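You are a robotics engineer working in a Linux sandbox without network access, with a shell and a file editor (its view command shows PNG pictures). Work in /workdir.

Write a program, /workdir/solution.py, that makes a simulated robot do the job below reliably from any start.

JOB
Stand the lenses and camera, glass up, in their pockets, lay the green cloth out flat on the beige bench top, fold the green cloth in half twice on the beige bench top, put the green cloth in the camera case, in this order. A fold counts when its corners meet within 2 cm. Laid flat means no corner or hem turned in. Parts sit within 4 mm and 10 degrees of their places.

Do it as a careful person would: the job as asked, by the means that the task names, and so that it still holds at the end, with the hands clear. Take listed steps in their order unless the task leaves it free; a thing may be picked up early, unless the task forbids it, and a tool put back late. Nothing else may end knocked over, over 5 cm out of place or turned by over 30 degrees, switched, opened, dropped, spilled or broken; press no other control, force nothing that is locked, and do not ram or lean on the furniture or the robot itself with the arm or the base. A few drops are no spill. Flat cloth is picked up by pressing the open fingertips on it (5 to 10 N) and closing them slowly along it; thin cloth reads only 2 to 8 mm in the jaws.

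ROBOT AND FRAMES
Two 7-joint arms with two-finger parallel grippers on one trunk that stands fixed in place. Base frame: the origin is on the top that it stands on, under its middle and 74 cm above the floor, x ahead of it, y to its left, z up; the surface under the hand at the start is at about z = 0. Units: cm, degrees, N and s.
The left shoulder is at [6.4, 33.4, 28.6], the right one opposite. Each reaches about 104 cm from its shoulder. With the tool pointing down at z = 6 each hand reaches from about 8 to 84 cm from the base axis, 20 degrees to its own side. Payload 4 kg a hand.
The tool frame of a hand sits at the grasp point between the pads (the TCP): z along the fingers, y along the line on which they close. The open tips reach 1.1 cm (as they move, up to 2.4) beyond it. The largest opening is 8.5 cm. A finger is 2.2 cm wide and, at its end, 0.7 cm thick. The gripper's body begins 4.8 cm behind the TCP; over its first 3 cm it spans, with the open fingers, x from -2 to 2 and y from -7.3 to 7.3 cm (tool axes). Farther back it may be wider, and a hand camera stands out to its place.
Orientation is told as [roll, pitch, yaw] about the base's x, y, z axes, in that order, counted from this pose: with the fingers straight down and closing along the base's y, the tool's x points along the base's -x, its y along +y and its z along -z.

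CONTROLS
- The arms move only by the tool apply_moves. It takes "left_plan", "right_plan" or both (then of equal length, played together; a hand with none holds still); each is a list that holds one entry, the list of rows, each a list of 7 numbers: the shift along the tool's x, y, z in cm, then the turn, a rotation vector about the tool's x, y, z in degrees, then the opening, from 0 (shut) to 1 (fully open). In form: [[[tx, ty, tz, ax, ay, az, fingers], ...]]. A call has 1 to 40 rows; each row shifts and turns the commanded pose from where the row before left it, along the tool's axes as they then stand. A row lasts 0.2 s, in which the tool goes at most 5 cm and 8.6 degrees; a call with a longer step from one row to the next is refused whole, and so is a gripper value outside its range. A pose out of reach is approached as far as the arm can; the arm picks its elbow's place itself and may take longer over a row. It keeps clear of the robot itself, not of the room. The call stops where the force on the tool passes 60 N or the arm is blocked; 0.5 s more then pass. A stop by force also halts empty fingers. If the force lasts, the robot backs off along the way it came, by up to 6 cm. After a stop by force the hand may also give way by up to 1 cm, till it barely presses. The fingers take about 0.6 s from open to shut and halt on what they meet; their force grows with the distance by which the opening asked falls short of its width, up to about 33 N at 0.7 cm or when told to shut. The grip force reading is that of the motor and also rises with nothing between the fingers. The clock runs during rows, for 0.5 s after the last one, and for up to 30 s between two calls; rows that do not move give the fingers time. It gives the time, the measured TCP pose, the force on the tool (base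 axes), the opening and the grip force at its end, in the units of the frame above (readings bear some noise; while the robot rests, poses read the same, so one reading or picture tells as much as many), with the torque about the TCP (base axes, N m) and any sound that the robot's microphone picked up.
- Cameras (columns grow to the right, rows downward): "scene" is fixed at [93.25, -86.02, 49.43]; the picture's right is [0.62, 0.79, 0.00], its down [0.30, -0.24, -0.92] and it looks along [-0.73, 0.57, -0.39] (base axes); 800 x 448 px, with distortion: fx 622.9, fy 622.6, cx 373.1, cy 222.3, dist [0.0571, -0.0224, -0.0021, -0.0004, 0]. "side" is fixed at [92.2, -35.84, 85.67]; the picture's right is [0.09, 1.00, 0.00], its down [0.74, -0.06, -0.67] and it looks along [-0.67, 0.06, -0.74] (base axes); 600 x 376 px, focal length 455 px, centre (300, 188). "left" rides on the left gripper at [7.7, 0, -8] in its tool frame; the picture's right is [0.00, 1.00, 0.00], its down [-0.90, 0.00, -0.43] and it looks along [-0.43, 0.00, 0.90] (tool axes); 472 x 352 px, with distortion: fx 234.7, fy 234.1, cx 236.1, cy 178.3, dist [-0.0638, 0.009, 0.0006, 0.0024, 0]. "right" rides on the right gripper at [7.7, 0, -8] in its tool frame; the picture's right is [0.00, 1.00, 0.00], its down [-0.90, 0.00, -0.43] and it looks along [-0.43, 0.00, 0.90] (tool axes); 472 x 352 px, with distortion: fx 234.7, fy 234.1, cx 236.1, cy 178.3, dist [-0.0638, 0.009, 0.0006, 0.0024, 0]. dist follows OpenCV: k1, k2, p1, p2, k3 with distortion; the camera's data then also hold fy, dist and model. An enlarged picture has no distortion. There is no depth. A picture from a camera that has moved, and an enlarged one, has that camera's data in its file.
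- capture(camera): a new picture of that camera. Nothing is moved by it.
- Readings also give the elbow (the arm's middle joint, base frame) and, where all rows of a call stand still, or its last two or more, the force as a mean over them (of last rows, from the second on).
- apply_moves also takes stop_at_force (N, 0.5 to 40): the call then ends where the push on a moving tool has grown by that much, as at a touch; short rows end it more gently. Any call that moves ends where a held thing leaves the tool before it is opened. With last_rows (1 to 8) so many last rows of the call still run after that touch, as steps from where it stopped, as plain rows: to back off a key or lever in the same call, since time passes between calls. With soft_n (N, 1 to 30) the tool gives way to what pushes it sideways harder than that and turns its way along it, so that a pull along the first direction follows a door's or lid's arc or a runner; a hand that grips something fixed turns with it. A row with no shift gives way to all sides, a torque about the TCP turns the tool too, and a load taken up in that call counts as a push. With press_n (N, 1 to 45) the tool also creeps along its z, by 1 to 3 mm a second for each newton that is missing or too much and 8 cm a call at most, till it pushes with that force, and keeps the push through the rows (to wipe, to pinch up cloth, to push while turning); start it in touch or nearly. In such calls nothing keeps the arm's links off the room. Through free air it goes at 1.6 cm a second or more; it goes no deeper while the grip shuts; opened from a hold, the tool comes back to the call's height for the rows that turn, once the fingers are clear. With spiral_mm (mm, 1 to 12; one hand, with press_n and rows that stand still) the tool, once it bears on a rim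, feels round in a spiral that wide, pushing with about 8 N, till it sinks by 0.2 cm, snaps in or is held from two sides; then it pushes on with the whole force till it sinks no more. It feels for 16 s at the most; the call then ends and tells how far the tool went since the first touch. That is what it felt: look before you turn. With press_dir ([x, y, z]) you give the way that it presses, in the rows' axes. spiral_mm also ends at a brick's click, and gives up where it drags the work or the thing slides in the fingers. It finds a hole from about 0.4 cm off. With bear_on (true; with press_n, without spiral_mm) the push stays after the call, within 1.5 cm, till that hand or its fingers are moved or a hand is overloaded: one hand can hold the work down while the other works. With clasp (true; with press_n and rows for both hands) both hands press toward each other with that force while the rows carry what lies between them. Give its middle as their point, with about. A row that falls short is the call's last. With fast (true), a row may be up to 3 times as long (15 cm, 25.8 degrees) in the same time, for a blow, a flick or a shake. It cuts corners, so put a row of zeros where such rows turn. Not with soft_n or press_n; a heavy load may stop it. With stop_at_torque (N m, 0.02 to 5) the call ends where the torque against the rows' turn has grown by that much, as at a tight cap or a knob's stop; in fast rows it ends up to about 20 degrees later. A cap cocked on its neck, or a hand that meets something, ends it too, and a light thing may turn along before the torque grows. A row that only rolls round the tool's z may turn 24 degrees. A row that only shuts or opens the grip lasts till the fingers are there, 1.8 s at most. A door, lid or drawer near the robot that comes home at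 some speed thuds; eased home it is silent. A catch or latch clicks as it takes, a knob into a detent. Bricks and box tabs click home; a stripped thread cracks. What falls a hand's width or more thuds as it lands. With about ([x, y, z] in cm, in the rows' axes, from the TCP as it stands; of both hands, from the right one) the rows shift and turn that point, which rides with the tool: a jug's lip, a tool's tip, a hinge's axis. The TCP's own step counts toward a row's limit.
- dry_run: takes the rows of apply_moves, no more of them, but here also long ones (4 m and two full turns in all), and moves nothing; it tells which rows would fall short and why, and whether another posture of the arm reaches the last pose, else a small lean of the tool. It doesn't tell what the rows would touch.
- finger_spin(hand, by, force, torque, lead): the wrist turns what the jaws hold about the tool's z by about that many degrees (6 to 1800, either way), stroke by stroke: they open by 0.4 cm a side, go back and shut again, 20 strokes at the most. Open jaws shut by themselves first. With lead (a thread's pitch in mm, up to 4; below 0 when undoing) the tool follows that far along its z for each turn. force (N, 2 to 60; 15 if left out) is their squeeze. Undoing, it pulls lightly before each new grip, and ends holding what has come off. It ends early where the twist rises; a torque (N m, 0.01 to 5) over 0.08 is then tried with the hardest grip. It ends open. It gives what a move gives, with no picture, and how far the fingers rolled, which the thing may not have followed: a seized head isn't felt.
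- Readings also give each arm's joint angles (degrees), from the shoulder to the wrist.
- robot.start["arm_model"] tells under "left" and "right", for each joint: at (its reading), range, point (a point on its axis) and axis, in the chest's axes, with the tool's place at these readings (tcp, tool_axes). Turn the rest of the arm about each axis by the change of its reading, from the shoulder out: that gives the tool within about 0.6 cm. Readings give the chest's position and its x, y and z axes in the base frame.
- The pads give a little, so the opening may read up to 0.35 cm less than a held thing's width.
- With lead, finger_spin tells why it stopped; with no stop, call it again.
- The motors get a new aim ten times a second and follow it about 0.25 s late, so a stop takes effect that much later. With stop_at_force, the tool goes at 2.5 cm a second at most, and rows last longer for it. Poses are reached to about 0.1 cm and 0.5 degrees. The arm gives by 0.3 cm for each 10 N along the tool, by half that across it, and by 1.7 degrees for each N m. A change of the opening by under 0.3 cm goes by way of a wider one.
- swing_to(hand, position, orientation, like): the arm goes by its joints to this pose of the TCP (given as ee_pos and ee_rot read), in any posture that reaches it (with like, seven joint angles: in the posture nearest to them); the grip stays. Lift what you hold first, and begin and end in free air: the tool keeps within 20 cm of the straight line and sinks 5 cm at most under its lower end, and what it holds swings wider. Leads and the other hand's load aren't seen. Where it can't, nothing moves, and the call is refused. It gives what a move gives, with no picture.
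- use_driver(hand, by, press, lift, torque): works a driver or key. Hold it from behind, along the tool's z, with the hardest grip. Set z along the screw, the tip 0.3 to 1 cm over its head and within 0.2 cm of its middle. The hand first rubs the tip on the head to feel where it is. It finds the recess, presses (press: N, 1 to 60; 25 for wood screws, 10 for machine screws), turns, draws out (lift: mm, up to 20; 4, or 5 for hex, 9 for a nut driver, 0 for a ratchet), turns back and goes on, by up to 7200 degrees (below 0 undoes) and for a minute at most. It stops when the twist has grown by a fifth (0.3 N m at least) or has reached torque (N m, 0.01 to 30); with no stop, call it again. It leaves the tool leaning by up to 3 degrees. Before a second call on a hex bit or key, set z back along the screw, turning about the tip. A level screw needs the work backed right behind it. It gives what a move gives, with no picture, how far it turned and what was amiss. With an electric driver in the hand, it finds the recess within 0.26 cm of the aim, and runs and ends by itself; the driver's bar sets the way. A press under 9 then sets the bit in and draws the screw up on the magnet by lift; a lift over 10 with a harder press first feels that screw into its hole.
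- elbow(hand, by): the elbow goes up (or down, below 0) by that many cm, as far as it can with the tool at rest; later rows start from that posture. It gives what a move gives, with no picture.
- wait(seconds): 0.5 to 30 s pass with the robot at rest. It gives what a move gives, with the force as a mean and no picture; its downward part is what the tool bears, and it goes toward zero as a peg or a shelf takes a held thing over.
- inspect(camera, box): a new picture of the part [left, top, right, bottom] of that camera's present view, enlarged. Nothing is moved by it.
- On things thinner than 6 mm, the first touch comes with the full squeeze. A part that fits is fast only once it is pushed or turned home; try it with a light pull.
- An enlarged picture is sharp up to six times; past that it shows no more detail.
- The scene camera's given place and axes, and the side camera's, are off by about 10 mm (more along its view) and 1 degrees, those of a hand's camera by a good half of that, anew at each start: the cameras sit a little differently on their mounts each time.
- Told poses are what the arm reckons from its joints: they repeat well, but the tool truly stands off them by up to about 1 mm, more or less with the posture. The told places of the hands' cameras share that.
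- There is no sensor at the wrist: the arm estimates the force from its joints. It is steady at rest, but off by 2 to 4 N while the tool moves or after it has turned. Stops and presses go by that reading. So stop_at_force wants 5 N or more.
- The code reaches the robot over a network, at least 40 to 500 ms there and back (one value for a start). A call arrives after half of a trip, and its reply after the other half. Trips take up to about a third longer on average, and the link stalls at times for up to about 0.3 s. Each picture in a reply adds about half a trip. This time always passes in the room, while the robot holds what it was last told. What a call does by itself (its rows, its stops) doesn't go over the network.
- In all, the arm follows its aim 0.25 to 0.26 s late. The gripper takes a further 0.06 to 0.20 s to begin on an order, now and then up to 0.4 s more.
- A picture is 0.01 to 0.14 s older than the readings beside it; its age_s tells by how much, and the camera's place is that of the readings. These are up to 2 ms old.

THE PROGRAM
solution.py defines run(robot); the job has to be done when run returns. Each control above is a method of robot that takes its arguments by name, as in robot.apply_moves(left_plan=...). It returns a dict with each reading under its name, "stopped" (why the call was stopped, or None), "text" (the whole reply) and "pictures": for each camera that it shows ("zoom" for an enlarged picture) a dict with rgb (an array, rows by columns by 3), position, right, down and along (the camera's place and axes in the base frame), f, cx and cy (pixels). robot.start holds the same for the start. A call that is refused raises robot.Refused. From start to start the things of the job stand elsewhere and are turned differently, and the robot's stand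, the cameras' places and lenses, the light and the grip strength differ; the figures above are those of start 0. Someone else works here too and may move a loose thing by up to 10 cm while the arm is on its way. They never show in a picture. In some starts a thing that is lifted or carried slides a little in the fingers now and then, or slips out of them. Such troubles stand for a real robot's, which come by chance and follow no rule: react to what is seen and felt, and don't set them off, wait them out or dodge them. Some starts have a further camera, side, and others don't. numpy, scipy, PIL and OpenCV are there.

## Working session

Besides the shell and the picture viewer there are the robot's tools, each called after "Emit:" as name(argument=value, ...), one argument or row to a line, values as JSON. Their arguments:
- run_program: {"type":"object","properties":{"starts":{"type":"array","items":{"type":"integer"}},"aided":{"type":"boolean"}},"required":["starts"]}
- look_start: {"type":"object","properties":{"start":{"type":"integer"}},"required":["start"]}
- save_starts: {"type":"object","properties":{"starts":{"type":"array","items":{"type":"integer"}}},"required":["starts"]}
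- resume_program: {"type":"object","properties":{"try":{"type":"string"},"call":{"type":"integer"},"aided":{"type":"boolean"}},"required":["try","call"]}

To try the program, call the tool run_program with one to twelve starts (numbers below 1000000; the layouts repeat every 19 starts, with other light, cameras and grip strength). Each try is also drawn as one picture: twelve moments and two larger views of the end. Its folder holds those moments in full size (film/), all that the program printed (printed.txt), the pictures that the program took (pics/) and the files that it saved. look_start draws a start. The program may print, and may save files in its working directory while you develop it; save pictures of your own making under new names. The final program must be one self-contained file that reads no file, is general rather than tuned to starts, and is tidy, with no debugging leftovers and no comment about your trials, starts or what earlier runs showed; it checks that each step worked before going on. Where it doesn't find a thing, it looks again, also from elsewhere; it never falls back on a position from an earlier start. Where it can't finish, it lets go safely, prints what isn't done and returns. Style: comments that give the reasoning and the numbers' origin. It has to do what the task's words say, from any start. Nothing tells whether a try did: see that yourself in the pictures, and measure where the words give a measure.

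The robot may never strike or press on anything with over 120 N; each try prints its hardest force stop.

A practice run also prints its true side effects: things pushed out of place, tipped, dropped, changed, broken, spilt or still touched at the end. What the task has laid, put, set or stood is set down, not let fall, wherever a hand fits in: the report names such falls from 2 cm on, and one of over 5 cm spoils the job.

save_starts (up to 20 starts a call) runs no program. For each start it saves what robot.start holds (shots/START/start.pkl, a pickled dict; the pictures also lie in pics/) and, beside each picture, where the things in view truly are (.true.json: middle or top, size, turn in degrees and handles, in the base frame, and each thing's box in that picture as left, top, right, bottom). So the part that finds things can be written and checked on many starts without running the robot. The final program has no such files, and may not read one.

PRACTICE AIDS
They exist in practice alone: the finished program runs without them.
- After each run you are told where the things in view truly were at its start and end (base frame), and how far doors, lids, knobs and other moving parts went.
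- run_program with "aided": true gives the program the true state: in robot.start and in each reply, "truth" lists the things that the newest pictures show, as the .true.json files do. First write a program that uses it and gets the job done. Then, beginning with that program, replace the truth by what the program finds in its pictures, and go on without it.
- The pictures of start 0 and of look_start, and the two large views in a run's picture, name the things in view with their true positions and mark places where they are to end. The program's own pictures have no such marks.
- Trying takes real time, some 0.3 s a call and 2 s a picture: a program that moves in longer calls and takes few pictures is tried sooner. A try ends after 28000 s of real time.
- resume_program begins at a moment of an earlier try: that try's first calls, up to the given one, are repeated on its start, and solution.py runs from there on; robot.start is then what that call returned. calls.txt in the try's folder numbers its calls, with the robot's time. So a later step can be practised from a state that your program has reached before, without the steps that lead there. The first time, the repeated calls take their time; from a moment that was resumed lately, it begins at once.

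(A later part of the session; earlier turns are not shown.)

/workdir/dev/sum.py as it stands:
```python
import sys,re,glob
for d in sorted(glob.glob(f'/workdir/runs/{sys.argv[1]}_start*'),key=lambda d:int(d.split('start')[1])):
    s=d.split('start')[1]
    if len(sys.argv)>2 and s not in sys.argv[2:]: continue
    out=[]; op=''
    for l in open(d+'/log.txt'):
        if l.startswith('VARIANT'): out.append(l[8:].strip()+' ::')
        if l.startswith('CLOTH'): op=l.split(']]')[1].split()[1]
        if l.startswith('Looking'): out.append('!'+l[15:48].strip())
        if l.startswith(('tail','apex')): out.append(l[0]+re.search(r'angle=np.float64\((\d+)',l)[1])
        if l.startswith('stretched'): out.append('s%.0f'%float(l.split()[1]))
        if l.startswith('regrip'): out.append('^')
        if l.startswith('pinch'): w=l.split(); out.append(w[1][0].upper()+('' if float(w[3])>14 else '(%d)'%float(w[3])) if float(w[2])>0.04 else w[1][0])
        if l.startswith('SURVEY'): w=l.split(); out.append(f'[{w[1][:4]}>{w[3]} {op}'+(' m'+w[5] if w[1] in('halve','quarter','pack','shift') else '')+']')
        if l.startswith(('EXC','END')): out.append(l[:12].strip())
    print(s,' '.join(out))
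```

```bash
cd /workdir; cat src/d_clothsee.py src/e_scene.py
```

```text
# ---------------------------------------------------------------- seeing the cloth

def greenness(view):
    """About 0 on bench, case and robot, 0.2 to 0.4 on the cloth; shadows don't change it."""
    red, green, blue = np.moveaxis((view.smooth - 6) / (view.bench_colour() - 6), 2, 0)
    return np.minimum((green - red) / (green + red), 3 * (green - blue) / (green + blue) + 0.08)


OUTLINE_STEP = 0.2
Tip = collections.namedtuple("Tip", "place inward angle")


def cloth_rim(view):
    """The pixels round the largest green patch, or None."""
    green = cv2.resize(greenness(view), None, fx=2, fy=2)
    mask = cv2.morphologyEx((green > 0.075).astype(np.uint8), cv2.MORPH_OPEN, np.ones((3, 3)))
    mask = cv2.morphologyEx(mask, cv2.MORPH_CLOSE, np.ones((5, 5)))  # the sheen on a crease is grey
    count, labels = cv2.connectedComponents(mask)
    sure = np.bincount(labels[green > 0.18], minlength=count)
    sure[0] = 0
    if sure.max() < 600:
        return None
    rims, _ = cv2.findContours((labels == sure.argmax()).astype(np.uint8), cv2.RETR_EXTERNAL,
                               cv2.CHAIN_APPROX_NONE)
    return max(rims, key=len)[:, 0] / 2 - 0.25


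class Outline:
    """The outline of the lying cloth, anticlockwise, in the base frame."""

    def __init__(self, view, rim, z=0.15):
        self.view = view
        self.cut_off = bool(rim.min() < 1 or np.any(rim > view.size - 2))
        points = ndimage.gaussian_filter1d(view.on_plane(rim, z), 1.2, axis=0, mode="wrap")
        moments = cv2.moments(points[:, :2].astype(np.float32))
        self.area = moments["m00"]
        self.middle = np.array([moments["m10"] / self.area, moments["m01"] / self.area, 0])
        if cv2.contourArea(points[:, :2].astype(np.float32), oriented=True) < 0:
            points = points[::-1]
        run = np.r_[0, np.cumsum(length(np.diff(points, axis=0)))]
        even = np.arange(0, run[-1], OUTLINE_STEP)
        self.points = np.c_[np.interp(even, run, points[:, 0]), np.interp(even, run, points[:, 1]),
                            np.zeros(len(even))]

    def angles(self, arm):
        """The inner angle at each point between the chords of that length, and its bisector."""
        steps = int(arm / OUTLINE_STEP)
        ahead, back = (np.roll(self.points, k, axis=0) - self.points for k in (-steps, steps))
        first = np.degrees(np.arctan2(ahead[:, 1], ahead[:, 0]))
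        angle = (np.degrees(np.arctan2(back[:, 1], back[:, 0])) - first) % 360
        return angle, first + angle / 2

    def tips(self, bluntest=140):
        """The points that stick out."""
        wide, inward = self.angles(4.0)
        angle = (wide + self.angles(1.2)[0]) / 2
        least = ndimage.minimum_filter1d(angle, int(4.0 / OUTLINE_STEP), mode="wrap")
        return [Tip(self.points[k], inward[k], angle[k])
                for k in np.flatnonzero((angle == least) & (angle < bluntest))]

    def beside(self, place, along=0.0):
        """The point that lies so far along the outline from the one nearest to a place."""
        k = (length(self.points - place).argmin() + round(along / OUTLINE_STEP)) % len(self.points)
        angle, inward = self.angles(2.0)
        return Tip(self.points[k], inward[k], angle[k])

    def shift_in(self, view, spot):
        """How far a closer view has the outline round a spot shifted: by the arms' errors, a few
        mm. Raises Trouble if it shows something else there."""
        grid = plane_grid(spot[:2] - 8, spot[:2] + 8, 0.1, 0.15)
        pixels = view.pixels(grid)
        usable = view.inside(pixels) & (sample(cv2.dilate(view.fingers(), np.ones((9, 9))), pixels) == 0)
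        green = sample(greenness(view), pixels) > 0.075
        before = np.zeros(np.add(green.shape, 20), np.uint8)
        cv2.fillPoly(before, [np.round(160 * (self.points - grid[0, 0] + 1)[:, 1::-1]).astype(np.int32)], 1, shift=4)
        wrong = 0.01 * cv2.matchTemplate(before.astype(np.float32), green.astype(np.float32), cv2.TM_SQDIFF,
                                         mask=usable.astype(np.float32))  # in cm2
        shifts = -plane_grid((-1, -1), (1.05, 1.05), 0.1, 0)
        best = np.unravel_index((wrong + 1.5 * length(shifts)).argmin(), wrong.shape)
        print("shift_in", shifts[best], wrong[best], 0.01 * usable.sum())
        if wrong[best] > 0.002 * usable.sum():
            raise Trouble("the cloth isn't where it was")
        return shifts[best]

    def corners(self):
        """The four corners of a cloth that lies about square to the bench: near left, near right,
        far right, far left. Each is where its two hems would meet; also gives how far the cloth
        stays from that point, which is more than a few mm if the corner is turned in."""
        (_, _), _, slant = cv2.minAreaRect(self.points[:, :2].astype(np.float32))
        slant = (slant + 68) % 90 - 68
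        stretch = np.arange(2.5 / OUTLINE_STEP, 9.0 / OUTLINE_STEP).astype(int)
        corners = []
        for diagonal in (135, 225, 315, 45):
            tip = np.argmax(self.points @ heading(slant + diagonal))
            normals, offsets = [], []
            for way in (-1, 1):
                hem = self.points[(tip + way * stretch) % len(self.points), :2]
                normals.append(np.linalg.svd(hem - hem.mean(axis=0))[2][1])
                offsets.append(normals[-1] @ hem.mean(axis=0))
            corners.append(at_height(np.linalg.lstsq(normals, offsets, rcond=None)[0], 0))
        corners = np.array(corners)
        return corners, length(corners[:, None] - self.points).min(axis=1)

    def waviness(self, corners):
        """How far the outline strays from the straight lines between these corners."""
        polygon = corners[:, :2].astype(np.float32)
        return max(abs(cv2.pointPolygonTest(polygon, (x, y), True)) for x, y, _ in self.points[::3])


def front_edge(view, y):
    """The x at which the pale bench ends and the darker floor shows, or None."""
    grid = plane_grid((45, y - 25), (75, y + 25), 0.2, 0)
    pixels = view.pixels(grid)
    blue = np.log(sample(view.smooth, pixels)[..., 2])
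    usable = view.inside(pixels) & (sample(ndimage.maximum_filter(greenness(view), 5), pixels) < 0.075)
    usable = usable[:-6] & usable[6:]
    drop = ((blue[:-6] - blue[6:]) * usable).sum(axis=1) / np.maximum(usable.sum(axis=1), 120)
    return grid[drop.argmax() + 3, 0, 0] if drop.max() > 0.2 else None


# ---------------------------------------------------------------- what stands where

class Relief:
    """The heights of everything on the bench, on a raster."""

    LOW, HIGH, STEP = np.array([-15.0, -100.0]), np.array([95.0, 100.0]), 0.2

    def __init__(self, case, parts):
        grid = plane_grid(self.LOW, self.HIGH, self.STEP, 0)
        self.heights = case.height(grid).astype(np.float32)
        for part in sorted(parts, key=lambda part: np.vstack(part.bodies())[:, 2].max()):
            corners = np.vstack(part.bodies())
            cv2.fillConvexPoly(self.heights, cv2.convexHull(self.cells(corners)[:, ::-1].copy()),
                               corners[:, 2].max())
        self.wall_y = case.board.origin[1] + 63  # on the left, at the bench's end
        self.widened = {}

    def cells(self, points):
        cells = np.round((points[..., :2] - self.LOW) / self.STEP).astype(np.int32)
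        return np.clip(cells, 0, np.array(self.heights.shape, np.int32) - 1)

    def room(self, points, margin):
        """How far the lowest of these points is above whatever stands within margin of it."""
        if margin not in self.widened:
            size = 2 * round(margin / self.STEP) + 1
            self.widened[margin] = cv2.dilate(self.heights,
                                              cv2.getStructuringElement(cv2.MORPH_ELLIPSE, (size, size)))
        return (points[:, 2] - self.widened[margin][tuple(self.cells(points).T)]).min()

    def cramped(self, points):
        """Whether any of these points comes near the wall, the trunk or an arm's column."""
        columns = np.array([np.zeros(3), *map(shoulder, HANDS)])
        return points[:, 1].max() > self.wall_y - 3 or length((points[:, None] - columns)[..., :2]).min() < 8


def posed(points, pose):
    return pose[0] + points @ pose[1].T


def raised(pose, by):
    return pose[0] + by * UP, pose[1]


def low_way(hand, start, end, points, relief, spare):
    """Poses from start to above end, just so high that these points, which ride with the tool,
    pass spare cm over and beside everything. The way bends round the arm's own column."""
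    poses = between(hand, start, end, np.linspace(0, 1, 41))
    spokes = np.array([at_height(p - WRIST * axes[:, 2] - shoulder(hand), 0) for p, axes in poses])
    lack = np.maximum(min(length(spokes[0]), length(spokes[-1]), 32) - length(spokes), 0)
    poses = [(p + push, axes) for (p, axes), push in zip(poses, lack[:, None] * unit(spokes))]
    needed = [pose[0][2] + spare - relief.room(posed(points, pose), spare) for pose in poses]
    level = max((z for z, (p, _) in zip(needed, poses) if z > p[2]), default=0)
    return [(at_height(p, max(p[2], z)), axes)
            for z, (p, axes) in zip([level] * 6 + needed[-1:], poses[::8] + poses[-1:])]


class Scene:
    """What is known of the bench, and the ways across it."""

    def __init__(self, rig):
        self.rig = rig
        self.case = None
        self.parts = {}

    def relief(self, without=None):
        return Relief(self.case, [part for name, part in self.parts.items() if name != without])

    def travel(self, hand, pose, opening=FULL_OPENING):
        """Takes the empty hand to a pose, or as far above it as clears everything by 1.6 cm."""
        rig = self.rig
        if length(rig.pose(hand)[0] - pose[0]) + length(turn_between(rig.pose(hand)[1], pose[1])) < 1:
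            return
        points = np.vstack([hand_skin(opening), hand_skin(round(rig.width(hand), 1))])
        relief = self.relief()
        p, axes = rig.pose(hand)
        way = [(p, axes)]
        if axes[2, 0] > 0.5 and axes[:, 2] @ unit(at_height(p - shoulder(hand), 0)) > 0.6:
            # A wrist that is bent back comes forward the way it went.
            way += low_way(hand, way[0], easy_pose(hand, p, tool_axes(easy_yaw(hand, p))), points, relief, 1.6)
        way += low_way(hand, way[-1], pose, points, relief, 1.6)
        rig.glide({hand: way[1:2] + [(*step, opening) for step in way[2:]]}, rest=1)
        rig.raise_elbow(hand)

    def park(self, hand):
        """Takes a hand to its own side, out of the other's way and sight."""
        y = self.case.origin[1]
        p = np.array([33, max(y + 50, 40) if hand == "left" else min(y - 45, -35), 36.0])
        self.travel(hand, (p, tool_axes(easy_yaw(hand, p))))

    def look_at(self, hand, target, distance, slant=0.0, toward=0.0, twist=0.0, points=None):
        self.travel(hand, viewpoint(hand, target, distance, slant, toward, twist))
        return self.rig.look(hand, points)

    def get_bearings(self):
        """Unwinds the wrists, finds the case, and calibrates each hand's camera on its foam."""
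        rig = self.rig
        rig.swing("right", np.array([40, -45, 40.0]), tool_axes(180))
        rig.swing("left", np.array([43, 12, 40.0]), tool_axes(180))
        self.case = self.search_case("left")
        for hand in ("right", "left"):
            self.park(OTHER[hand])
            for _ in range(3):
                if self.calibrate(hand):
                    break
                self.case = self.search_case(hand)
            else:
                raise Trouble(f"the {hand} camera's pictures of the case don't agree")

    def search_case(self, hand):
        first = 12 if self.case is None else self.case.origin[1]
        for y in (first, first - 15, first + 15):
            self.rig.glide({hand: [easy_pose(hand, np.array([43, y, 37.6]), tool_axes(180))]}, rest=1)
            case = find_case(self.rig.look(hand))
            if case:
                return case
        raise Trouble("the case isn't to be seen")

    def calibrate(self, hand):
        rig, strip = self.rig, self.case.strip()
        outward = bearing(strip.mean(axis=0) - shoulder(hand))
        views, pad_views = [], []
        for way in ((25, 22, outward + 90, -70), (34, 0, 0, 0), (25, 22, outward - 90, 70)):
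            self.travel(hand, viewpoint(hand, strip.mean(axis=0), *way), 4.0)
            views.append(rig.look(hand, strip))
            pad_views.append(rig.look(hand, posed(box_points([0, 0, 0.5], [1.2, 3.8, 2.0]), rig.pose(hand))))
        rig.mount[hand][:] = 0
        case, share = fit_case(views, [find_strip(view, self.case) for view in views],
                               mounts=[rig.mount[hand]], pad_views=pad_views)
        print("calibrated", hand, case.pose, share, rig.mount[hand])
        if share < 0.6:
            rig.mount[hand][:] = 0
            return False
        self.case = case
        return True

    def seat(self, name):
        """The part as it stands in its pocket."""
        return Part(name, self.case.pocket(name) + SHAPES[name][1] / 2 * UP, self.case.axes)

    def seated(self, name):
        """Whether the part was last seen in its pocket, inside the job's 4 mm and 10 degrees."""
        part = self.parts.get(name)
        return part is not None and length(part.middle - self.seat(name).middle) < 0.35 and part.tilt < 8

    def follow_case(self, case):
        """Takes a new measure of the case; what sits in its pockets has gone along."""
        seated = list(filter(self.seated, SHAPES))
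        case.board = self.case.board
        self.case = case
        self.parts.update({name: self.seat(name) for name in seated})

    def measure_case(self, hand):
        """Finds the case again from above, also if it was moved. The grip stays."""
        rig = self.rig
        for enough in (0.87, 0.8, 0.7):  # the long sides alone make up 0.77
            strip = self.case.strip()
            self.travel(hand, viewpoint(hand, strip.mean(axis=0), 27, 15, 180), rig.opening[hand])
            view = rig.look(hand, strip)
            case, share = max((fit_case([view], [guess], self.parts.values())
                               for guess in (self.case, find_strip(view, self.case))), key=lambda fit: fit[1])
            print("case", case.pose, share)
            if share > enough:
                return self.follow_case(case)
            self.follow_case(self.search_case(hand))
        raise Trouble("the pockets aren't to be seen")

    def check_pockets(self, hand):
        """Measures the parts believed to be in their pockets, and forgets those that aren't there."""
        self.rig.move({hand: [(*raised(self.rig.pose(hand), 2), FULL_OPENING)]})
        self.measure_case(hand)
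        for name in list(filter(self.seated, SHAPES)):
            seat = self.seat(name)
            view = self.rig.look(hand, box_points(seat.middle + UP, 3.0))
            # Held upright and at the seat's height, one that leans or stands high shows off to one side.
            self.parts[name], share = refit_part(
                seat, view, self.hiding(view, seat),
                lambda part: 10 * np.r_[part.middle[2] - seat.middle[2], 2 * part.axis[:2]],
                all_round(0.15), (0.15, 0.12))
            print("pocket", name, self.parts[name].middle - seat.middle, self.parts[name].tilt, share)
            if share < 0.72 or not self.seated(name):
                del self.parts[name]

    def hiding(self, view, part):
        """A mask of where the fingers, nearer parts or a pocket's walls hide this part."""
        distance = length(part.middle - view.eye)
        mask = view.fingers() | view.cover(
            body for other in self.parts.values() for body in other.bodies()
            if other.name != part.name and length(other.middle - view.eye) < distance)
        if within(self.case.to_own(part.middle), *Case.FOAM):
            points = part.to_base(1.15 * skin(part.name, 0.3)[0])
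            if points[:, 2].min() < Case.FOAM_Z - 1:
                mask |= 1 - view.cover([points[points[:, 2] > Case.FOAM_Z + 0.3]])
        return mask
```

```bash
cd /workdir; cat dev/exp9.py; cat dev/hook.py; cat dev/resbase.py
```

```text
_pinch=Fingers.pinch
def _p(self,pinches,poses):
    _pinch(self,pinches,poses)
    if len(pinches)>1 or self.rig.opening['left']==0==self.rig.opening['right'] and length(self.tip('left')-self.tip('right'))<16:
        self.rig.call('capture',camera='scene'); t=cl(); k=np.array(t['own_corners'])
        for hand in HANDS: log('RIDGE',hand,length((k-self.tip(hand))[:,:2]))
Fingers.pinch=_p
TV=((2.8,.18),(3.6,.4),(2.8,.4),(3.6,.18))
class X(Folding):
    ROUNDS=10
    def hanging(self):
        if self.last in('quarter','pack','shift'): zoom(self.rig,sum(map(self.fingers.tip,HANDS))/2-7*UP,22,tag=self.last)
        else: self.rig.call('capture',camera='scene'); cl()
    def judge(self,o):
        s=Folding.judge(self,o); t=cl(); c,g=o.corners(); k=np.array(t['own_corners']); D=np.sort(length(k[:,None]-k),axis=1)
        log('SURVEY',self.last,'->',s,'miss %.1f'%(D[:,1].max() if self.last=='halve' else D.max()),'area %.0f'%o.area,'gaps',g,'sides',length(c-np.roll(c,-1,0)),'wav %.2f'%o.waviness(c),c[:,:2].round(1).tolist())
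        if self.last in('quarter','pack','shift'):
            q=at_height(c[FAR_RIGHT],1.3*(self.last=='pack')); self.rig.look('right',box_points(q,3.5))
            if self.last=='quarter' and s: self.scene.look_at('right',q,20,50,110,points=box_points(q,3.5))
        if s==0 and self.last in('quarter','pack','shift') or s==0 and _t.time()-_T0>1400: raise SystemExit
        return s
    last='heap'; n=0
    def pack(self,o):
        self.T_BITE,self.T_DROP=TV[(self.i//2+self.n)%4]; self.n+=1; log('VARIANT',self.T_BITE,self.T_DROP)
        if self.n==1 and _t.time()-_T0<2000: self.last='shift'; Folding.pack(self,o,np.array([self.edge_x-13,self.left_y-8.5,0]),0)
        else: self.last='pack'; Folding.pack(self,o)
def _w(n):
    def f(self,*a):
        self.last=n; return getattr(Folding,n)(self,*a)
    setattr(X,n,f)
for n in 'shake_out lay_again halve quarter put_down'.split(): _w(n)
def go(robot):
    for t in robot.start.get('truth',[]):
        if 'centre' in t: _TR[t['name']]=t
    rig=Rig(robot); scene=Scene(rig); scene.get_bearings(); f=X(scene)
    rig.call('capture',camera='scene'); f.i=i=(layout()+7)%19
    f.R2=(6.5,8.0)[i%2]
    log('VARIANT',f.R2)
    f.run(); log('END',f.stage)

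# ---- dev instrumentation
import time as _t, pickle as _pk
np.set_printoptions(precision=2,suppress=True,linewidth=200)
_T0=_t.time(); _N=[0]; _TR={}; _V=[0]
def log(*a):
    with open('log.txt','a') as f: f.write(' '.join(str(x) for x in a)+'\n')
print=log
_call=Rig.call
def _c(self,name,**k):
    try: r=_call(self,name,**k)
    except Trouble as e:
        log('   ! REFUSED',e); raise
    _N[0]+=1
    for t in r.get('truth',[]):
        if 'centre' in t: _TR[t['name']]=t
    if name not in('capture','inspect','dry_run'):
        hs=[h for h in HANDS if h+'_plan' in k or k.get('hand')==h]
        log('   #%d %.0fs/%.0f %s'%(_N[0],self.state['clock'],_t.time()-_T0,name[:5]),*['%s %s F%s w%.2f g%.0f el%s'%(h[0],np.round(self.pose(h)[0],2),np.round(self.force(h)),self.width(h),self.state[h+'_gripper_force'],np.round(self.state[h+'_elbow'])) for h in hs],(r['stopped'] or '')[:110],*[l for l in r['text'].split('\n') if not l.startswith(('left','right','clock','chest','stopped'))])
    return r
Rig.call=_c
_look=Rig.look
def _l(self,hand,points=None):
    v=_look(self,hand,points); _V[0]+=1; v.n=_V[0]
    pic=dict(next(iter(self.state['pictures'].values())))
    cv2.imwrite('v%03d.png'%v.n,pic.pop('rgb')[:,:,::-1])
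    with open('views.pkl','ab') as f: _pk.dump(dict(n=v.n,pic=pic,hand=hand,pose={h:self.pose(h) for h in HANDS},width={h:self.width(h) for h in HANDS},mount=self.mount[hand].copy(),truth=dict(_TR),call=_N[0]),f)
    log('   view',v.n,hand,'#%d'%_N[0])
    return v
Rig.look=_l
def snap(rig,cam='side'):
    if cam in rig.robot.start['pictures']: rig.call('capture',camera=cam)
def cl():
    t=_TR.get('green cloth')
    if t: log('CLOTH',t['own_corners'],t['top_z'],t['lies_open'],{k:v for k,v in t.items() if k not in('name','centre','corners','own_corners','top_z','lies_open')} or '')
    return t
_LAY={0: [27.1, -67.5], 1: [28.1, -77.1], 2: [24.6, -73.0], 3: [23.2, -37.6], 4: [26.1, -71.9], 5: [21.8, -78.6], 6: [28.1, -74.6], 7: [28.6, -42.7], 8: [22.5, -44.7], 9: [24.8, -38.3], 10: [24.9, -75.2], 11: [27.0, -72.6], 12: [28.9, -43.8], 13: [28.2, -78.8], 14: [22.5, -39.7], 15: [24.3, -77.2], 16: [18.4, -73.6], 17: [23.0, -74.4], 18: [18.5, -43.6]}
def layout():
    c=_TR['green cloth']['centre'][:2]
    return min(_LAY,key=lambda k:length(np.subtract(_LAY[k],c)))

class _R:
    def __init__(s,robot): s._r=robot; s.start=dict(robot.start); s.Refused=robot.Refused
    def __getattr__(s,n): return getattr(s._r,n)
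_FIX={}; _Z=[0]
def zoom(rig,p,half=20,cam=None,tag=''):
    cam=cam or 'scene'
    if cam not in _FIX:
        try: _FIX[cam]=rig.call('capture',camera=cam)['pictures'][cam]
        except Trouble: _FIX[cam]=None
    c=_FIX[cam]
    if c is None: return
    d=np.asarray(p,float)-c['position']; z=d@c['along']; u=c['f']*(d@c['right'])/z+c['cx']; v=c['f']*(d@c['down'])/z+c['cy']; h=half*c['f']/z
    H,W=c['rgb'].shape[:2]; u=np.clip(u,h,W-h); v=np.clip(v,.7*h,H-.7*h)
    r=rig.call('inspect',camera=cam,box=[int(u-h),int(v-.7*h),int(u+h),int(v+.7*h)])
    _Z[0]+=1; cv2.imwrite('z%02d_%s.png'%(_Z[0],tag),r['pictures']['zoom']['rgb'][:,:,::-1]); log('   zoom',_Z[0],tag); cl()
def resumed(robot):
    key=np.r_[robot.start['right_ee_pos'],robot.start['left_ee_pos']]
    for t in robot.start.get('truth',[]):
        if 'centre' in t: _TR[t['name']]=t
    cc=_TR['green cloth']['centre']
    e=min(_RES,key=lambda e:length(key-e[2])+length(np.subtract(cc,e[5])))
    log('RESUMED',e[0],e[1],length(key-e[2]),length(np.subtract(cc,e[5]))); cl()
    r=_R(robot); r.start['pictures']=dict(robot.start['pictures']); r.start['pictures']['left']=robot.capture(camera='left')['pictures']['left']; _N[0]=e[1]+1
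    rig=Rig(r); scene=Scene(rig); scene.case=Case(*e[4])
    for h in HANDS: rig.mount[h][:]=e[3][h]
    v=rig.first_view['right']
    return e[0],rig,scene,Outline(v,cloth_rim(v))
def run(robot):
    import traceback
    try: go(robot)
    except SystemExit: pass
    except Exception: log('EXC',traceback.format_exc())
def report(f,name,stage):
    f.stage=stage; o=f.survey(); t=cl(); c,g=o.corners(); k=np.array(t['own_corners'])
    D=np.sort(length(k[:,None]-k),axis=1)
    log('SURVEY',name,'->',f.judge(o),'miss %.1f'%(D[:,1].max() if stage==FLAT else D.max()),'area %.0f'%o.area,'gaps',g,'sides',length(c-np.roll(c,-1,0)),'wav %.2f'%o.waviness(c),c[:,:2].round(1).tolist())
    return o
```

```bash
cd /workdir/dev; cat u10.py; python3 u10.py 017; python3 u8.py 017
```

```text
import sys,glob,re,numpy as np
np.set_printoptions(precision=1,suppress=True,linewidth=200,sign=' ',floatmode='fixed')
for d in sorted(glob.glob(f'/workdir/runs/{sys.argv[1]}_start*'),key=lambda d:int(d.split('start')[1])):
    s=d.split('start')[1]; order=None; on=0; z=0
    for l in open(d+'/log.txt'):
        if l.startswith('CLOTH'):
            k=np.array(eval(l[6:l.index(']]')+2]))
            if z and on: q=k[order]; print(s,'      hang len',17.3-q[:,2],'along',-(q[:,1]-q[:,1].mean()),'x',q[:,0]-q[:,0].mean()); z=0
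        if 'zoom' in l: z=1
        if l.startswith('RIDGE') and on: print(s,'     ',l[6:11],'   ',np.array(l[l.index('[')+1:-2].split(),float)[order if sys.argv[1]>'016' else slice(4)])
        if l.startswith('SURVEY'):
            w=l.split(); c=np.array(eval(l[l.rindex('[['):]))
            if w[3]=='1': order=[np.linalg.norm(k[:,:2]-q,axis=1).argmin() for q in c]
            on=w[3] in '23'
            if w[1] in('halve','quarter','pack','shift') and order is not None:
                u=c[1]-c[0]; u/=np.linalg.norm(u); M=np.array([u,[-u[1],u[0]]]).T; q=k[order,:2]@M
                if w[1]=='halve': print(s,'halve top-bottom L',q[3]-q[0],'R',q[2]-q[1],'->',w[3],w[5])
                else: print(s,'   ',w[1],'across',(q-q.mean(0))[:,1],'along',(q-q.mean(0))[:,0],'->',w[3],w[5])
52 halve top-bottom L [ 0.4 -0.0] R [ 0.4  0.2] -> 0 0.4
56 halve top-bottom L [-0.1 -0.1] R [-0.6  0.2] -> 2 0.8
56       left      [ 21.5  21.2  20.9  21.4]
56       right     [ 15.1  15.2  14.6  15.0]
56       left      [ 20.3  21.0  20.6  20.1]
56       right     [ 14.8  15.0  14.4  14.7]
56       hang len [ 15.3  15.4  14.1  14.7] along [-0.6  0.1  0.7 -0.1] x [ 0.1  0.3 -1.4  1.0]
56     quarter across [ 0.5  0.2 -0.9  0.1] along [-0.5  0.0  0.8 -0.4] -> 3 1.9
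56       left      [ 19.8  20.0  19.8  19.3]
56       right     [ 15.1  14.8  13.9  14.4]
56       left      [ 19.8  20.0  19.9  19.2]
56       right     [ 15.3  15.1  14.2  14.4]
56       left      [ 19.8  20.1  19.9  19.1]
56       right     [ 14.8  14.8  13.9  13.9]
56       left      [ 19.9  20.2  20.1  19.2]
56       right     [ 14.6  14.5  13.8  13.1]
56       hang len [ 11.1  10.8  10.7   8.9] along [-1.2  0.3  0.8  0.1] x [ 0.3  0.4 -1.3  0.7]
56     pack across [ 0.8  0.0  0.2 -1.0] along [-1.5  1.0  0.8 -0.3] -> 4 2.6
57 halve top-bottom L [-0.6 -0.6] R [-1.2  0.2] -> 2 1.3
57       left      [ 20.3  20.9  20.0  20.3]
57       right     [ 14.2  14.8  12.8  13.2]
57       hang len [ 15.1  16.4  13.8  13.8] along [-1.5 -0.3  0.6  1.3] x [-0.3 -0.3 -0.8  1.3]
57     quarter across [ 0.7  0.9 -1.0 -0.6] along [-0.6 -0.4  0.2  0.8] -> 3 2.1
57       left      [ 20.1  20.5  19.7  20.1]
57       right     [ 14.5  14.9  13.2  13.7]
57       hang len [  9.3  10.6   8.6   7.4] along [-0.6  0.0  0.1  0.4] x [ 0.2 -0.2 -1.4  1.3]
57     pack across [ 0.7  1.0 -0.8 -0.8] along [-0.9  0.0  0.4  0.4] -> 4 2.2
58 halve top-bottom L [ 0.3  0.4] R [ 0.5 -0.0] -> 2 0.8
58       left      [ 20.9  20.8  21.1  20.8]
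58       right     [ 15.4  14.6  14.8  14.7]
58       hang len [ 17.4  14.5  14.6  15.2] along [-1.9  0.4  1.2  0.3] x [ 1.1 -0.2 -1.2  0.5]
58     quarter across [ 2.2 -1.4 -1.1  0.4] along [-1.8  0.6  1.0  0.1] -> 0 4.4
59 halve top-bottom L [ 0.3  0.3] R [ 0.5  0.3] -> 2 0.5
59       left      [ 20.4  20.1  20.7  20.2]
59       right     [ 14.6  14.1  14.7  13.4]
59       hang len [ 15.8  15.4  15.6  14.5] along [-0.2 -0.5  0.1  0.6] x [ 0.8 -0.5 -0.4  0.2]
59     quarter across [ 0.2 -0.1  0.2 -0.4] along [ 0.1 -0.5 -0.0  0.5] -> 3 1.1
59       left      [ 20.4  19.9  20.4  20.2]
59       right     [ 15.5  15.1  15.5  14.8]
59       hang len [ 14.8  14.8  15.3  13.3] along [-0.0 -0.4 -0.3  0.8] x [ 0.6 -0.2 -0.3 -0.2]
59     shift across [ 0.3  0.1  0.5 -0.9] along [-0.3 -0.4  0.1  0.6] -> 3 1.6
59       left      [ 20.5  20.6  21.2  19.9]
59       right     [ 14.9  14.9  15.4  13.0]
59       hang len [ 11.6  11.6  12.5   8.6] along [-1.8  0.1  0.5  1.0] x [ 1.2 -0.1 -0.6 -0.4]
59     pack across [ 0.4  0.4  1.2 -2.0] along [-1.5  0.2  0.4  0.9] -> 4 3.5
60 halve top-bottom L [ 0.8  0.1] R [ 1.1 -0.0] -> 2 1.1
60       left      [ 21.0  20.5  21.2  20.5]
60       right     [ 16.0  14.1  15.1  15.1]
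60       hang len [ 16.8  14.7  15.1  15.2] along [-0.6 -0.2  0.5  0.2] x [ 0.2 -0.1 -0.7  0.7]
60     quarter across [ 1.9 -1.3 -0.8  0.3] along [-0.9  0.3  0.7 -0.1] -> 0 3.4
61 halve top-bottom L [ 0.4  0.3] R [ 0.6  0.1] -> 2 0.6
61       left      [ 20.4  20.4  20.9  20.0]
61       right     [ 14.6  14.3  14.6  13.4]
61       hang len [ 15.6  15.8  15.7  14.0] along [ 1.2 -1.8 -1.1  1.7] x [ 0.6 -0.1 -0.4 -0.0]
61     quarter across [ 0.6  0.4  0.3 -1.3] along [ 1.2 -1.8 -1.4  2.1] -> 0 4.3
52 flat off [-1.2 -0.8  0.1  0.5  0.1 -0.1  0.2 -0.1] z [ 0.1  0.2  0.1  0.1] sides [ 34.1  35.5  35.3  34.0] shear L,R [-0.9  0.4]
52    halve top-bottom L [ 0.4 -0.0] R [ 0.4  0.2] -> 0 0.4
56 flat off [ 0.6 -0.5  0.9  0.4  0.2  0.6  0.0 -0.4] z [ 0.1  1.2  0.7  0.5] sides [ 34.7  35.4  35.6  35.9] shear L,R [-0.8  0.1]
56    halve top-bottom L [-0.1 -0.1] R [-0.6  0.2] -> 2 0.8
56     quarter along [-0.5  0.0  0.8 -0.4] across [ 0.5  0.2 -0.9  0.1] z [ 0.2  0.1  0.1  0.7] -> 3 1.9
56     pack along [-1.5  1.0  0.8 -0.3] across [ 0.8  0.0  0.2 -1.0] z [ 1.6  1.8  1.4  2.1] -> 4 2.6
57 flat off [ 0.5 -0.4  0.5  0.0 -0.2  0.5 -0.3  0.0] z [ 0.9  0.7  0.7  0.1] sides [ 34.9  35.8  35.5  35.8] shear L,R [-0.7 -0.1]
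57    halve top-bottom L [-0.6 -0.6] R [-1.2  0.2] -> 2 1.3
57     quarter along [-0.6 -0.4  0.2  0.8] across [ 0.7  0.9 -1.0 -0.6] z [ 0.2  0.1  0.1  0.7] -> 3 2.1
57     pack along [-0.9  0.0  0.4  0.4] across [ 0.7  1.0 -0.8 -0.8] z [ 1.5  1.4  1.4  2.4] -> 4 2.2
58 flat off [ 0.4 -1.1  0.7  0.8 -0.1 -0.1  0.0 -0.1] z [ 0.1  1.0  0.1  0.1] sides [ 34.6  35.8  35.3  35.1] shear L,R [-0.2  0.5]
58    halve top-bottom L [ 0.3  0.4] R [ 0.5 -0.0] -> 2 0.8
58     quarter along [-1.8  0.6  1.0  0.1] across [ 2.2 -1.4 -1.1  0.4] z [ 0.8  0.9  0.1  0.7] -> 0 4.4
59 flat off [ 0.6 -0.5  0.3  1.0  0.3  0.1  0.1  0.1] z [ 0.1  0.1  0.1  0.1] sides [ 35.7  35.4  35.1  35.5] shear L,R [ 0.6  0.0]
59    halve top-bottom L [ 0.3  0.3] R [ 0.5  0.3] -> 2 0.5
59     quarter along [ 0.1 -0.5 -0.0  0.5] across [ 0.2 -0.1  0.2 -0.4] z [ 0.2  0.2  0.1  0.5] -> 3 1.1
59     shift along [-0.3 -0.4  0.1  0.6] across [ 0.3  0.1  0.5 -0.9] z [ 0.2  0.2  0.1  0.5] -> 3 1.6
59     pack along [-1.5  0.2  0.4  0.9] across [ 0.4  0.4  1.2 -2.0] z [ 1.7  1.5  1.4  1.5] -> 4 3.5
60 flat off [ 0.3  1.0 -0.3  0.7 -0.1  0.0  0.0  0.0] z [ 0.1  0.1  0.1  0.1] sides [ 34.3  35.4  35.5  34.9] shear L,R [-0.2  1.0]
60    halve top-bottom L [ 0.8  0.1] R [ 1.1 -0.0] -> 2 1.1
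60     quarter along [-0.9  0.3  0.7 -0.1] across [ 1.9 -1.3 -0.8  0.3] z [ 0.1  0.2  0.1  0.4] -> 0 3.4
61 flat off [ 0.7 -0.6 -0.1  0.8  0.0 -0.1  0.3 -0.1] z [ 0.1  0.1  0.1  0.1] sides [ 35.4  35.2  35.1  35.5] shear L,R [ 1.0  0.7]
61    halve top-bottom L [ 0.4  0.3] R [ 0.6  0.1] -> 2 0.6
61     quarter along [ 1.2 -1.8 -1.4  2.1] across [ 0.6  0.4  0.3 -1.3] z [ 0.1  0.1  0.1  0.1] -> 0 4.3
```

```bash
cd /workdir/dev; python3 sum.py 017; cat mock.py
```

```text
50 6.5 :: [heap>0 0.22] ^ ^ ^ R(4) t94 t93 ^ ^ ^ L(5) s39 a111 R s31 [shak>0 0.91] ^ ^ ^ l R(7) ^ ^ ^ L(5) [lay_>0 0.97]
51 8.0 :: [heap>0 0.2] ^ ^ ^ R(4) t80 t81 ^ L s39 a114 ^ ^ ^ R(8) s31 [shak>0 0.97] ^ l r ^ L r ^ ^ R [lay_>0 0.9]
52 6.5 :: [heap>0 0.24] ^ ^ ^ R(5) t68 t70 L s39 a106 R s31 [shak>1 0.96] ^ ^ ^ L(6) R [halv>0 0.5 m0.4] R t128 ^ ^ ^ L(4) !stopped in row 19 (left hand): th [put_>0 0.18]
53 8.0 :: [heap>0 0.24] R t95 t96 L s39 a109 ^ ^ ^ R(9) s31 [shak>0 0.97]
54 6.5 :: [heap>0 0.23] R t92 l l l l !the fingers get no hold of the cl [put_>0 0.21] R t80 t80 t80 ^ ^ ^ L(5) !the left hand fell short of its a !the right hand fell short of its [put_>0 0.36] ^ ^ ^ R(8) t89 L s39 a128 !the lowest point wasn't the next [put_>0 0.53]
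55 8.0 :: [heap>0 0.24] R t84 ^ l ^ l ^ ^ l ^ ^ l !the fingers get no hold of the cl [put_>0 0.2] ^ ^ ^ R(9) t101 t99 t96 l ^ l l ^ ^ l !the fingers get no hold of the cl [put_>0 0.19]
56 6.5 :: [heap>0 0.25] ^ ^ R t96 t93 ^ ^ ^ L(7) s39 a110 ^ ^ ^ R(6) s31 [shak>0 0.89] ^ ^ ^ l R(5) ^ l ^ ^ ^ L(7) [lay_>1 0.97] ^ ^ ^ ^ ^ ^ L(4) R(5) [halv>2 0.5 m0.8] ^ ^ ^ L R(6) ^ ^ ^ L(10) [quar>3 0.26 m1.9] 3.6 0.18 :: L R R R ^ ^ ^ R(6) [pack>4 0.26 m2.6] END 4
57 8.0 :: [heap>0 0.27] ^ R t95 t97 ^ L s39 a108 R s31 [shak>0 0.95] ^ ^ ^ L(13) R [lay_>1 0.98] ^ ^ ^ L R(8) [halv>2 0.51 m1.3] L R [quar>3 0.26 m2.1] 3.6 0.18 :: ^ ^ ^ L(11) R [pack>4 0.25 m2.2] END 4
58 6.5 :: [heap>0 0.23] ^ ^ ^ R(10) t63 t62 L s39 a106 R s31 [shak>1 0.97] ^ ^ ^ ^ ^ ^ L(7) R(6) [halv>2 0.51 m0.8] L R [quar>0 0.27 m4.4]
59 8.0 :: [heap>0 0.25] ^ ^ ^ R(5) t80 t81 ^ ^ L s39 a106 ^ R s31 [shak>1 1.0] ^ ^ ^ ^ ^ ^ L(5) R(4) [halv>2 0.51 m0.5] L R [quar>3 0.26 m1.1] 2.8 0.18 :: ^ L R [shif>3 0.26 m1.6] 3.6 0.4 :: ^ L R [pack>4 0.27 m3.5] END 4
60 6.5 :: [heap>0 0.22] R t97 l ^ ^ ^ L(10) s39 a108 ^ R s31 [shak>1 0.97] L R [halv>2 0.51 m1.1] L R [quar>0 0.26 m3.4]
61 8.0 :: [heap>0 0.22] ^ ^ R t95 ^ ^ ^ L(9) s39 a107 ^ ^ ^ R(9) s31 [shak>1 0.98] ^ ^ ^ ^ ^ ^ L(6) R(5) [halv>2 0.51 m0.6] ^ L R [quar>0 0.28 m4.3]
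# kinematic stand-in: checks that the cloth code runs, and its strain / clearance along every row
import sys,os; os.chdir('/tmp')
src=open('/workdir/solution.py').read(); exec(compile(src,'solution.py','exec'))
import builtins; P=builtins.print
CY=float(sys.argv[1]); LAY=int(sys.argv[2]); layout=lambda:LAY
def log(*a):
    if str(a[0]).startswith(('EXC','Look','VARI','END','SURV','The','Not','All')) or len(sys.argv)>3: P(*a[:4] if a[0]=='SURVEY' else a)
print=log
class R:
    class Refused(Exception): pass
    def __init__(s):
        s.p={'left':(np.array([33,41,36.]),tool_axes(190)),'right':(np.array([33,-54,36.]),tool_axes(140))}; s.w={h:8.5 for h in HANDS}
        pic=dict(rgb=np.zeros((352,472,3),np.uint8),f=235,cx=236,cy=176); s.pics={'left':pic,'right':pic,'zoom':pic}; s.start=s.st(); s.n=0
    def st(s):
        d=dict(stopped=None,text='',clock=0,pictures=s.pics)
        for h in HANDS: d.update({h+'_ee_pos':s.p[h][0],h+'_ee_rot':Rotation.from_matrix(s.p[h][1]@DOWN).as_euler('xyz',degrees=True),h+'_width':max(s.w[h],.2),h+'_force':np.zeros(3),h+'_elbow':[0,0,99],h+'_gripper_force':30})
        return d
    def capture(s,**k): return s.st()
    inspect=capture
    def apply_moves(s,**k):
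        n=len(next(v for a,v in k.items() if a.endswith('plan'))[0]); worst={h:0 for h in HANDS}; gap=99; room=99; s.n+=1; q={}
        for i in range(n):
            for h in HANDS:
                if h+'_plan' in k:
                    r=np.array(k[h+'_plan'][0][i]); p,a=s.p[h]; assert length(r[:3])<=5 and length(r[3:6])<=8.6,r
                    s.p[h]=p+a@r[:3],a@turn(r[3:6],length(r[3:6])); s.w[h]=r[6]*8.5
                    if strain(h,*s.p[h])>worst[h]: worst[h]=strain(h,*s.p[h]); q[h]=(s.p[h][0].round(),np.round(posture(h,*s.p[h])) if worst[h]<9 else None)
                    room=min(room,REL.room(posed(hand_skin(round(s.w[h],1)),s.p[h]),0.2))
            gap=min(gap,clearance(*[arm_balls(h,*s.p[h],s.w[h]) for h in HANDS]))
        for h in HANDS:
            if h+'_plan' in k and s.w[h]==0 and abs(sum(r[5] for r in k[h+'_plan'][0]))>60: P('  roll',s.n,h,round(sum(r[5] for r in k[h+'_plan'][0])))
        if max(worst.values())>1.02 or gap<2 or room<-0.1:
            import traceback
            P('  !',s.n,[f.name for f in traceback.extract_stack()[3:-4]][-4:],{h:(round(w,2),*q[h]) for h,w in worst.items() if w>1.02},'gap %.1f room %.1f'%(gap,room))
        return s.st()
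Rig.look=_look
def gb(self):
    global REL
    self.case=Case(36.5,CY,0); self.parts={n:self.seat(n) for n in SHAPES}; REL=self.relief()
Scene.get_bearings=gb; Scene.check_pockets=Scene.measure_case=lambda *a:None; Stowing.run=lambda s:None
front_edge=lambda *a:57.5
Outline.shift_in=lambda *a:np.zeros(3)
class FV:
    size=np.array([9999,9999])
    def on_plane(s,r,z): return np.c_[r-200,np.zeros(len(r))]
def poly(c):
    c=np.array(c,float)[:,:2]; return Outline(FV(),np.vstack([np.linspace(a,b,int(length(b-a)*10),endpoint=False) for a,b in zip(c,np.roll(c,-1,0))])+200)
S=dict(n=0,poly=[(15,CY-70),(30,CY-72),(40,CY-60),(22,CY-56)])
_rel=Fingers.release
def rel(self,hands,*a,**k):
    hands=list(hands); l,r=self.tip('left'),self.tip('right'); u=unit(at_height(r-l,0)); w=np.cross(UP,u); S['n']+=1; n=S['n']; m=(l+r)/2
    if len(hands)==1 and n>1: m=r; u=heading(-90); w=heading(0)
    W,D=(35.1,31) if n==2 else (35.1,35.1) if n<4 else (35.1,17.4) if n==4 else (17.4,17.2)
    S['poly']=[l,r,l+20*u+27*w] if n==1 else [m+a*W/2*u+(b*D-1.6)*w for a,b in ((-1,0),(1,0),(1,1),(-1,1))]
    _rel(self,hands,*a,**k)
Fingers.release=rel
_see=Folding.see; cloth_rim=lambda v:None
def see(self,hand,m,d):
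    _see(self,hand,m,d)
    if hand=='left': t=self.fingers.tip('right'); return poly([t,t+(21,4,0),t+(27,12,0),t+(18,15,0)])
    return poly(S['poly'])
Folding.see=see
zoom=lambda *a,**k:None
cl=lambda:dict(own_corners=np.zeros((4,3)))
run(R())
```

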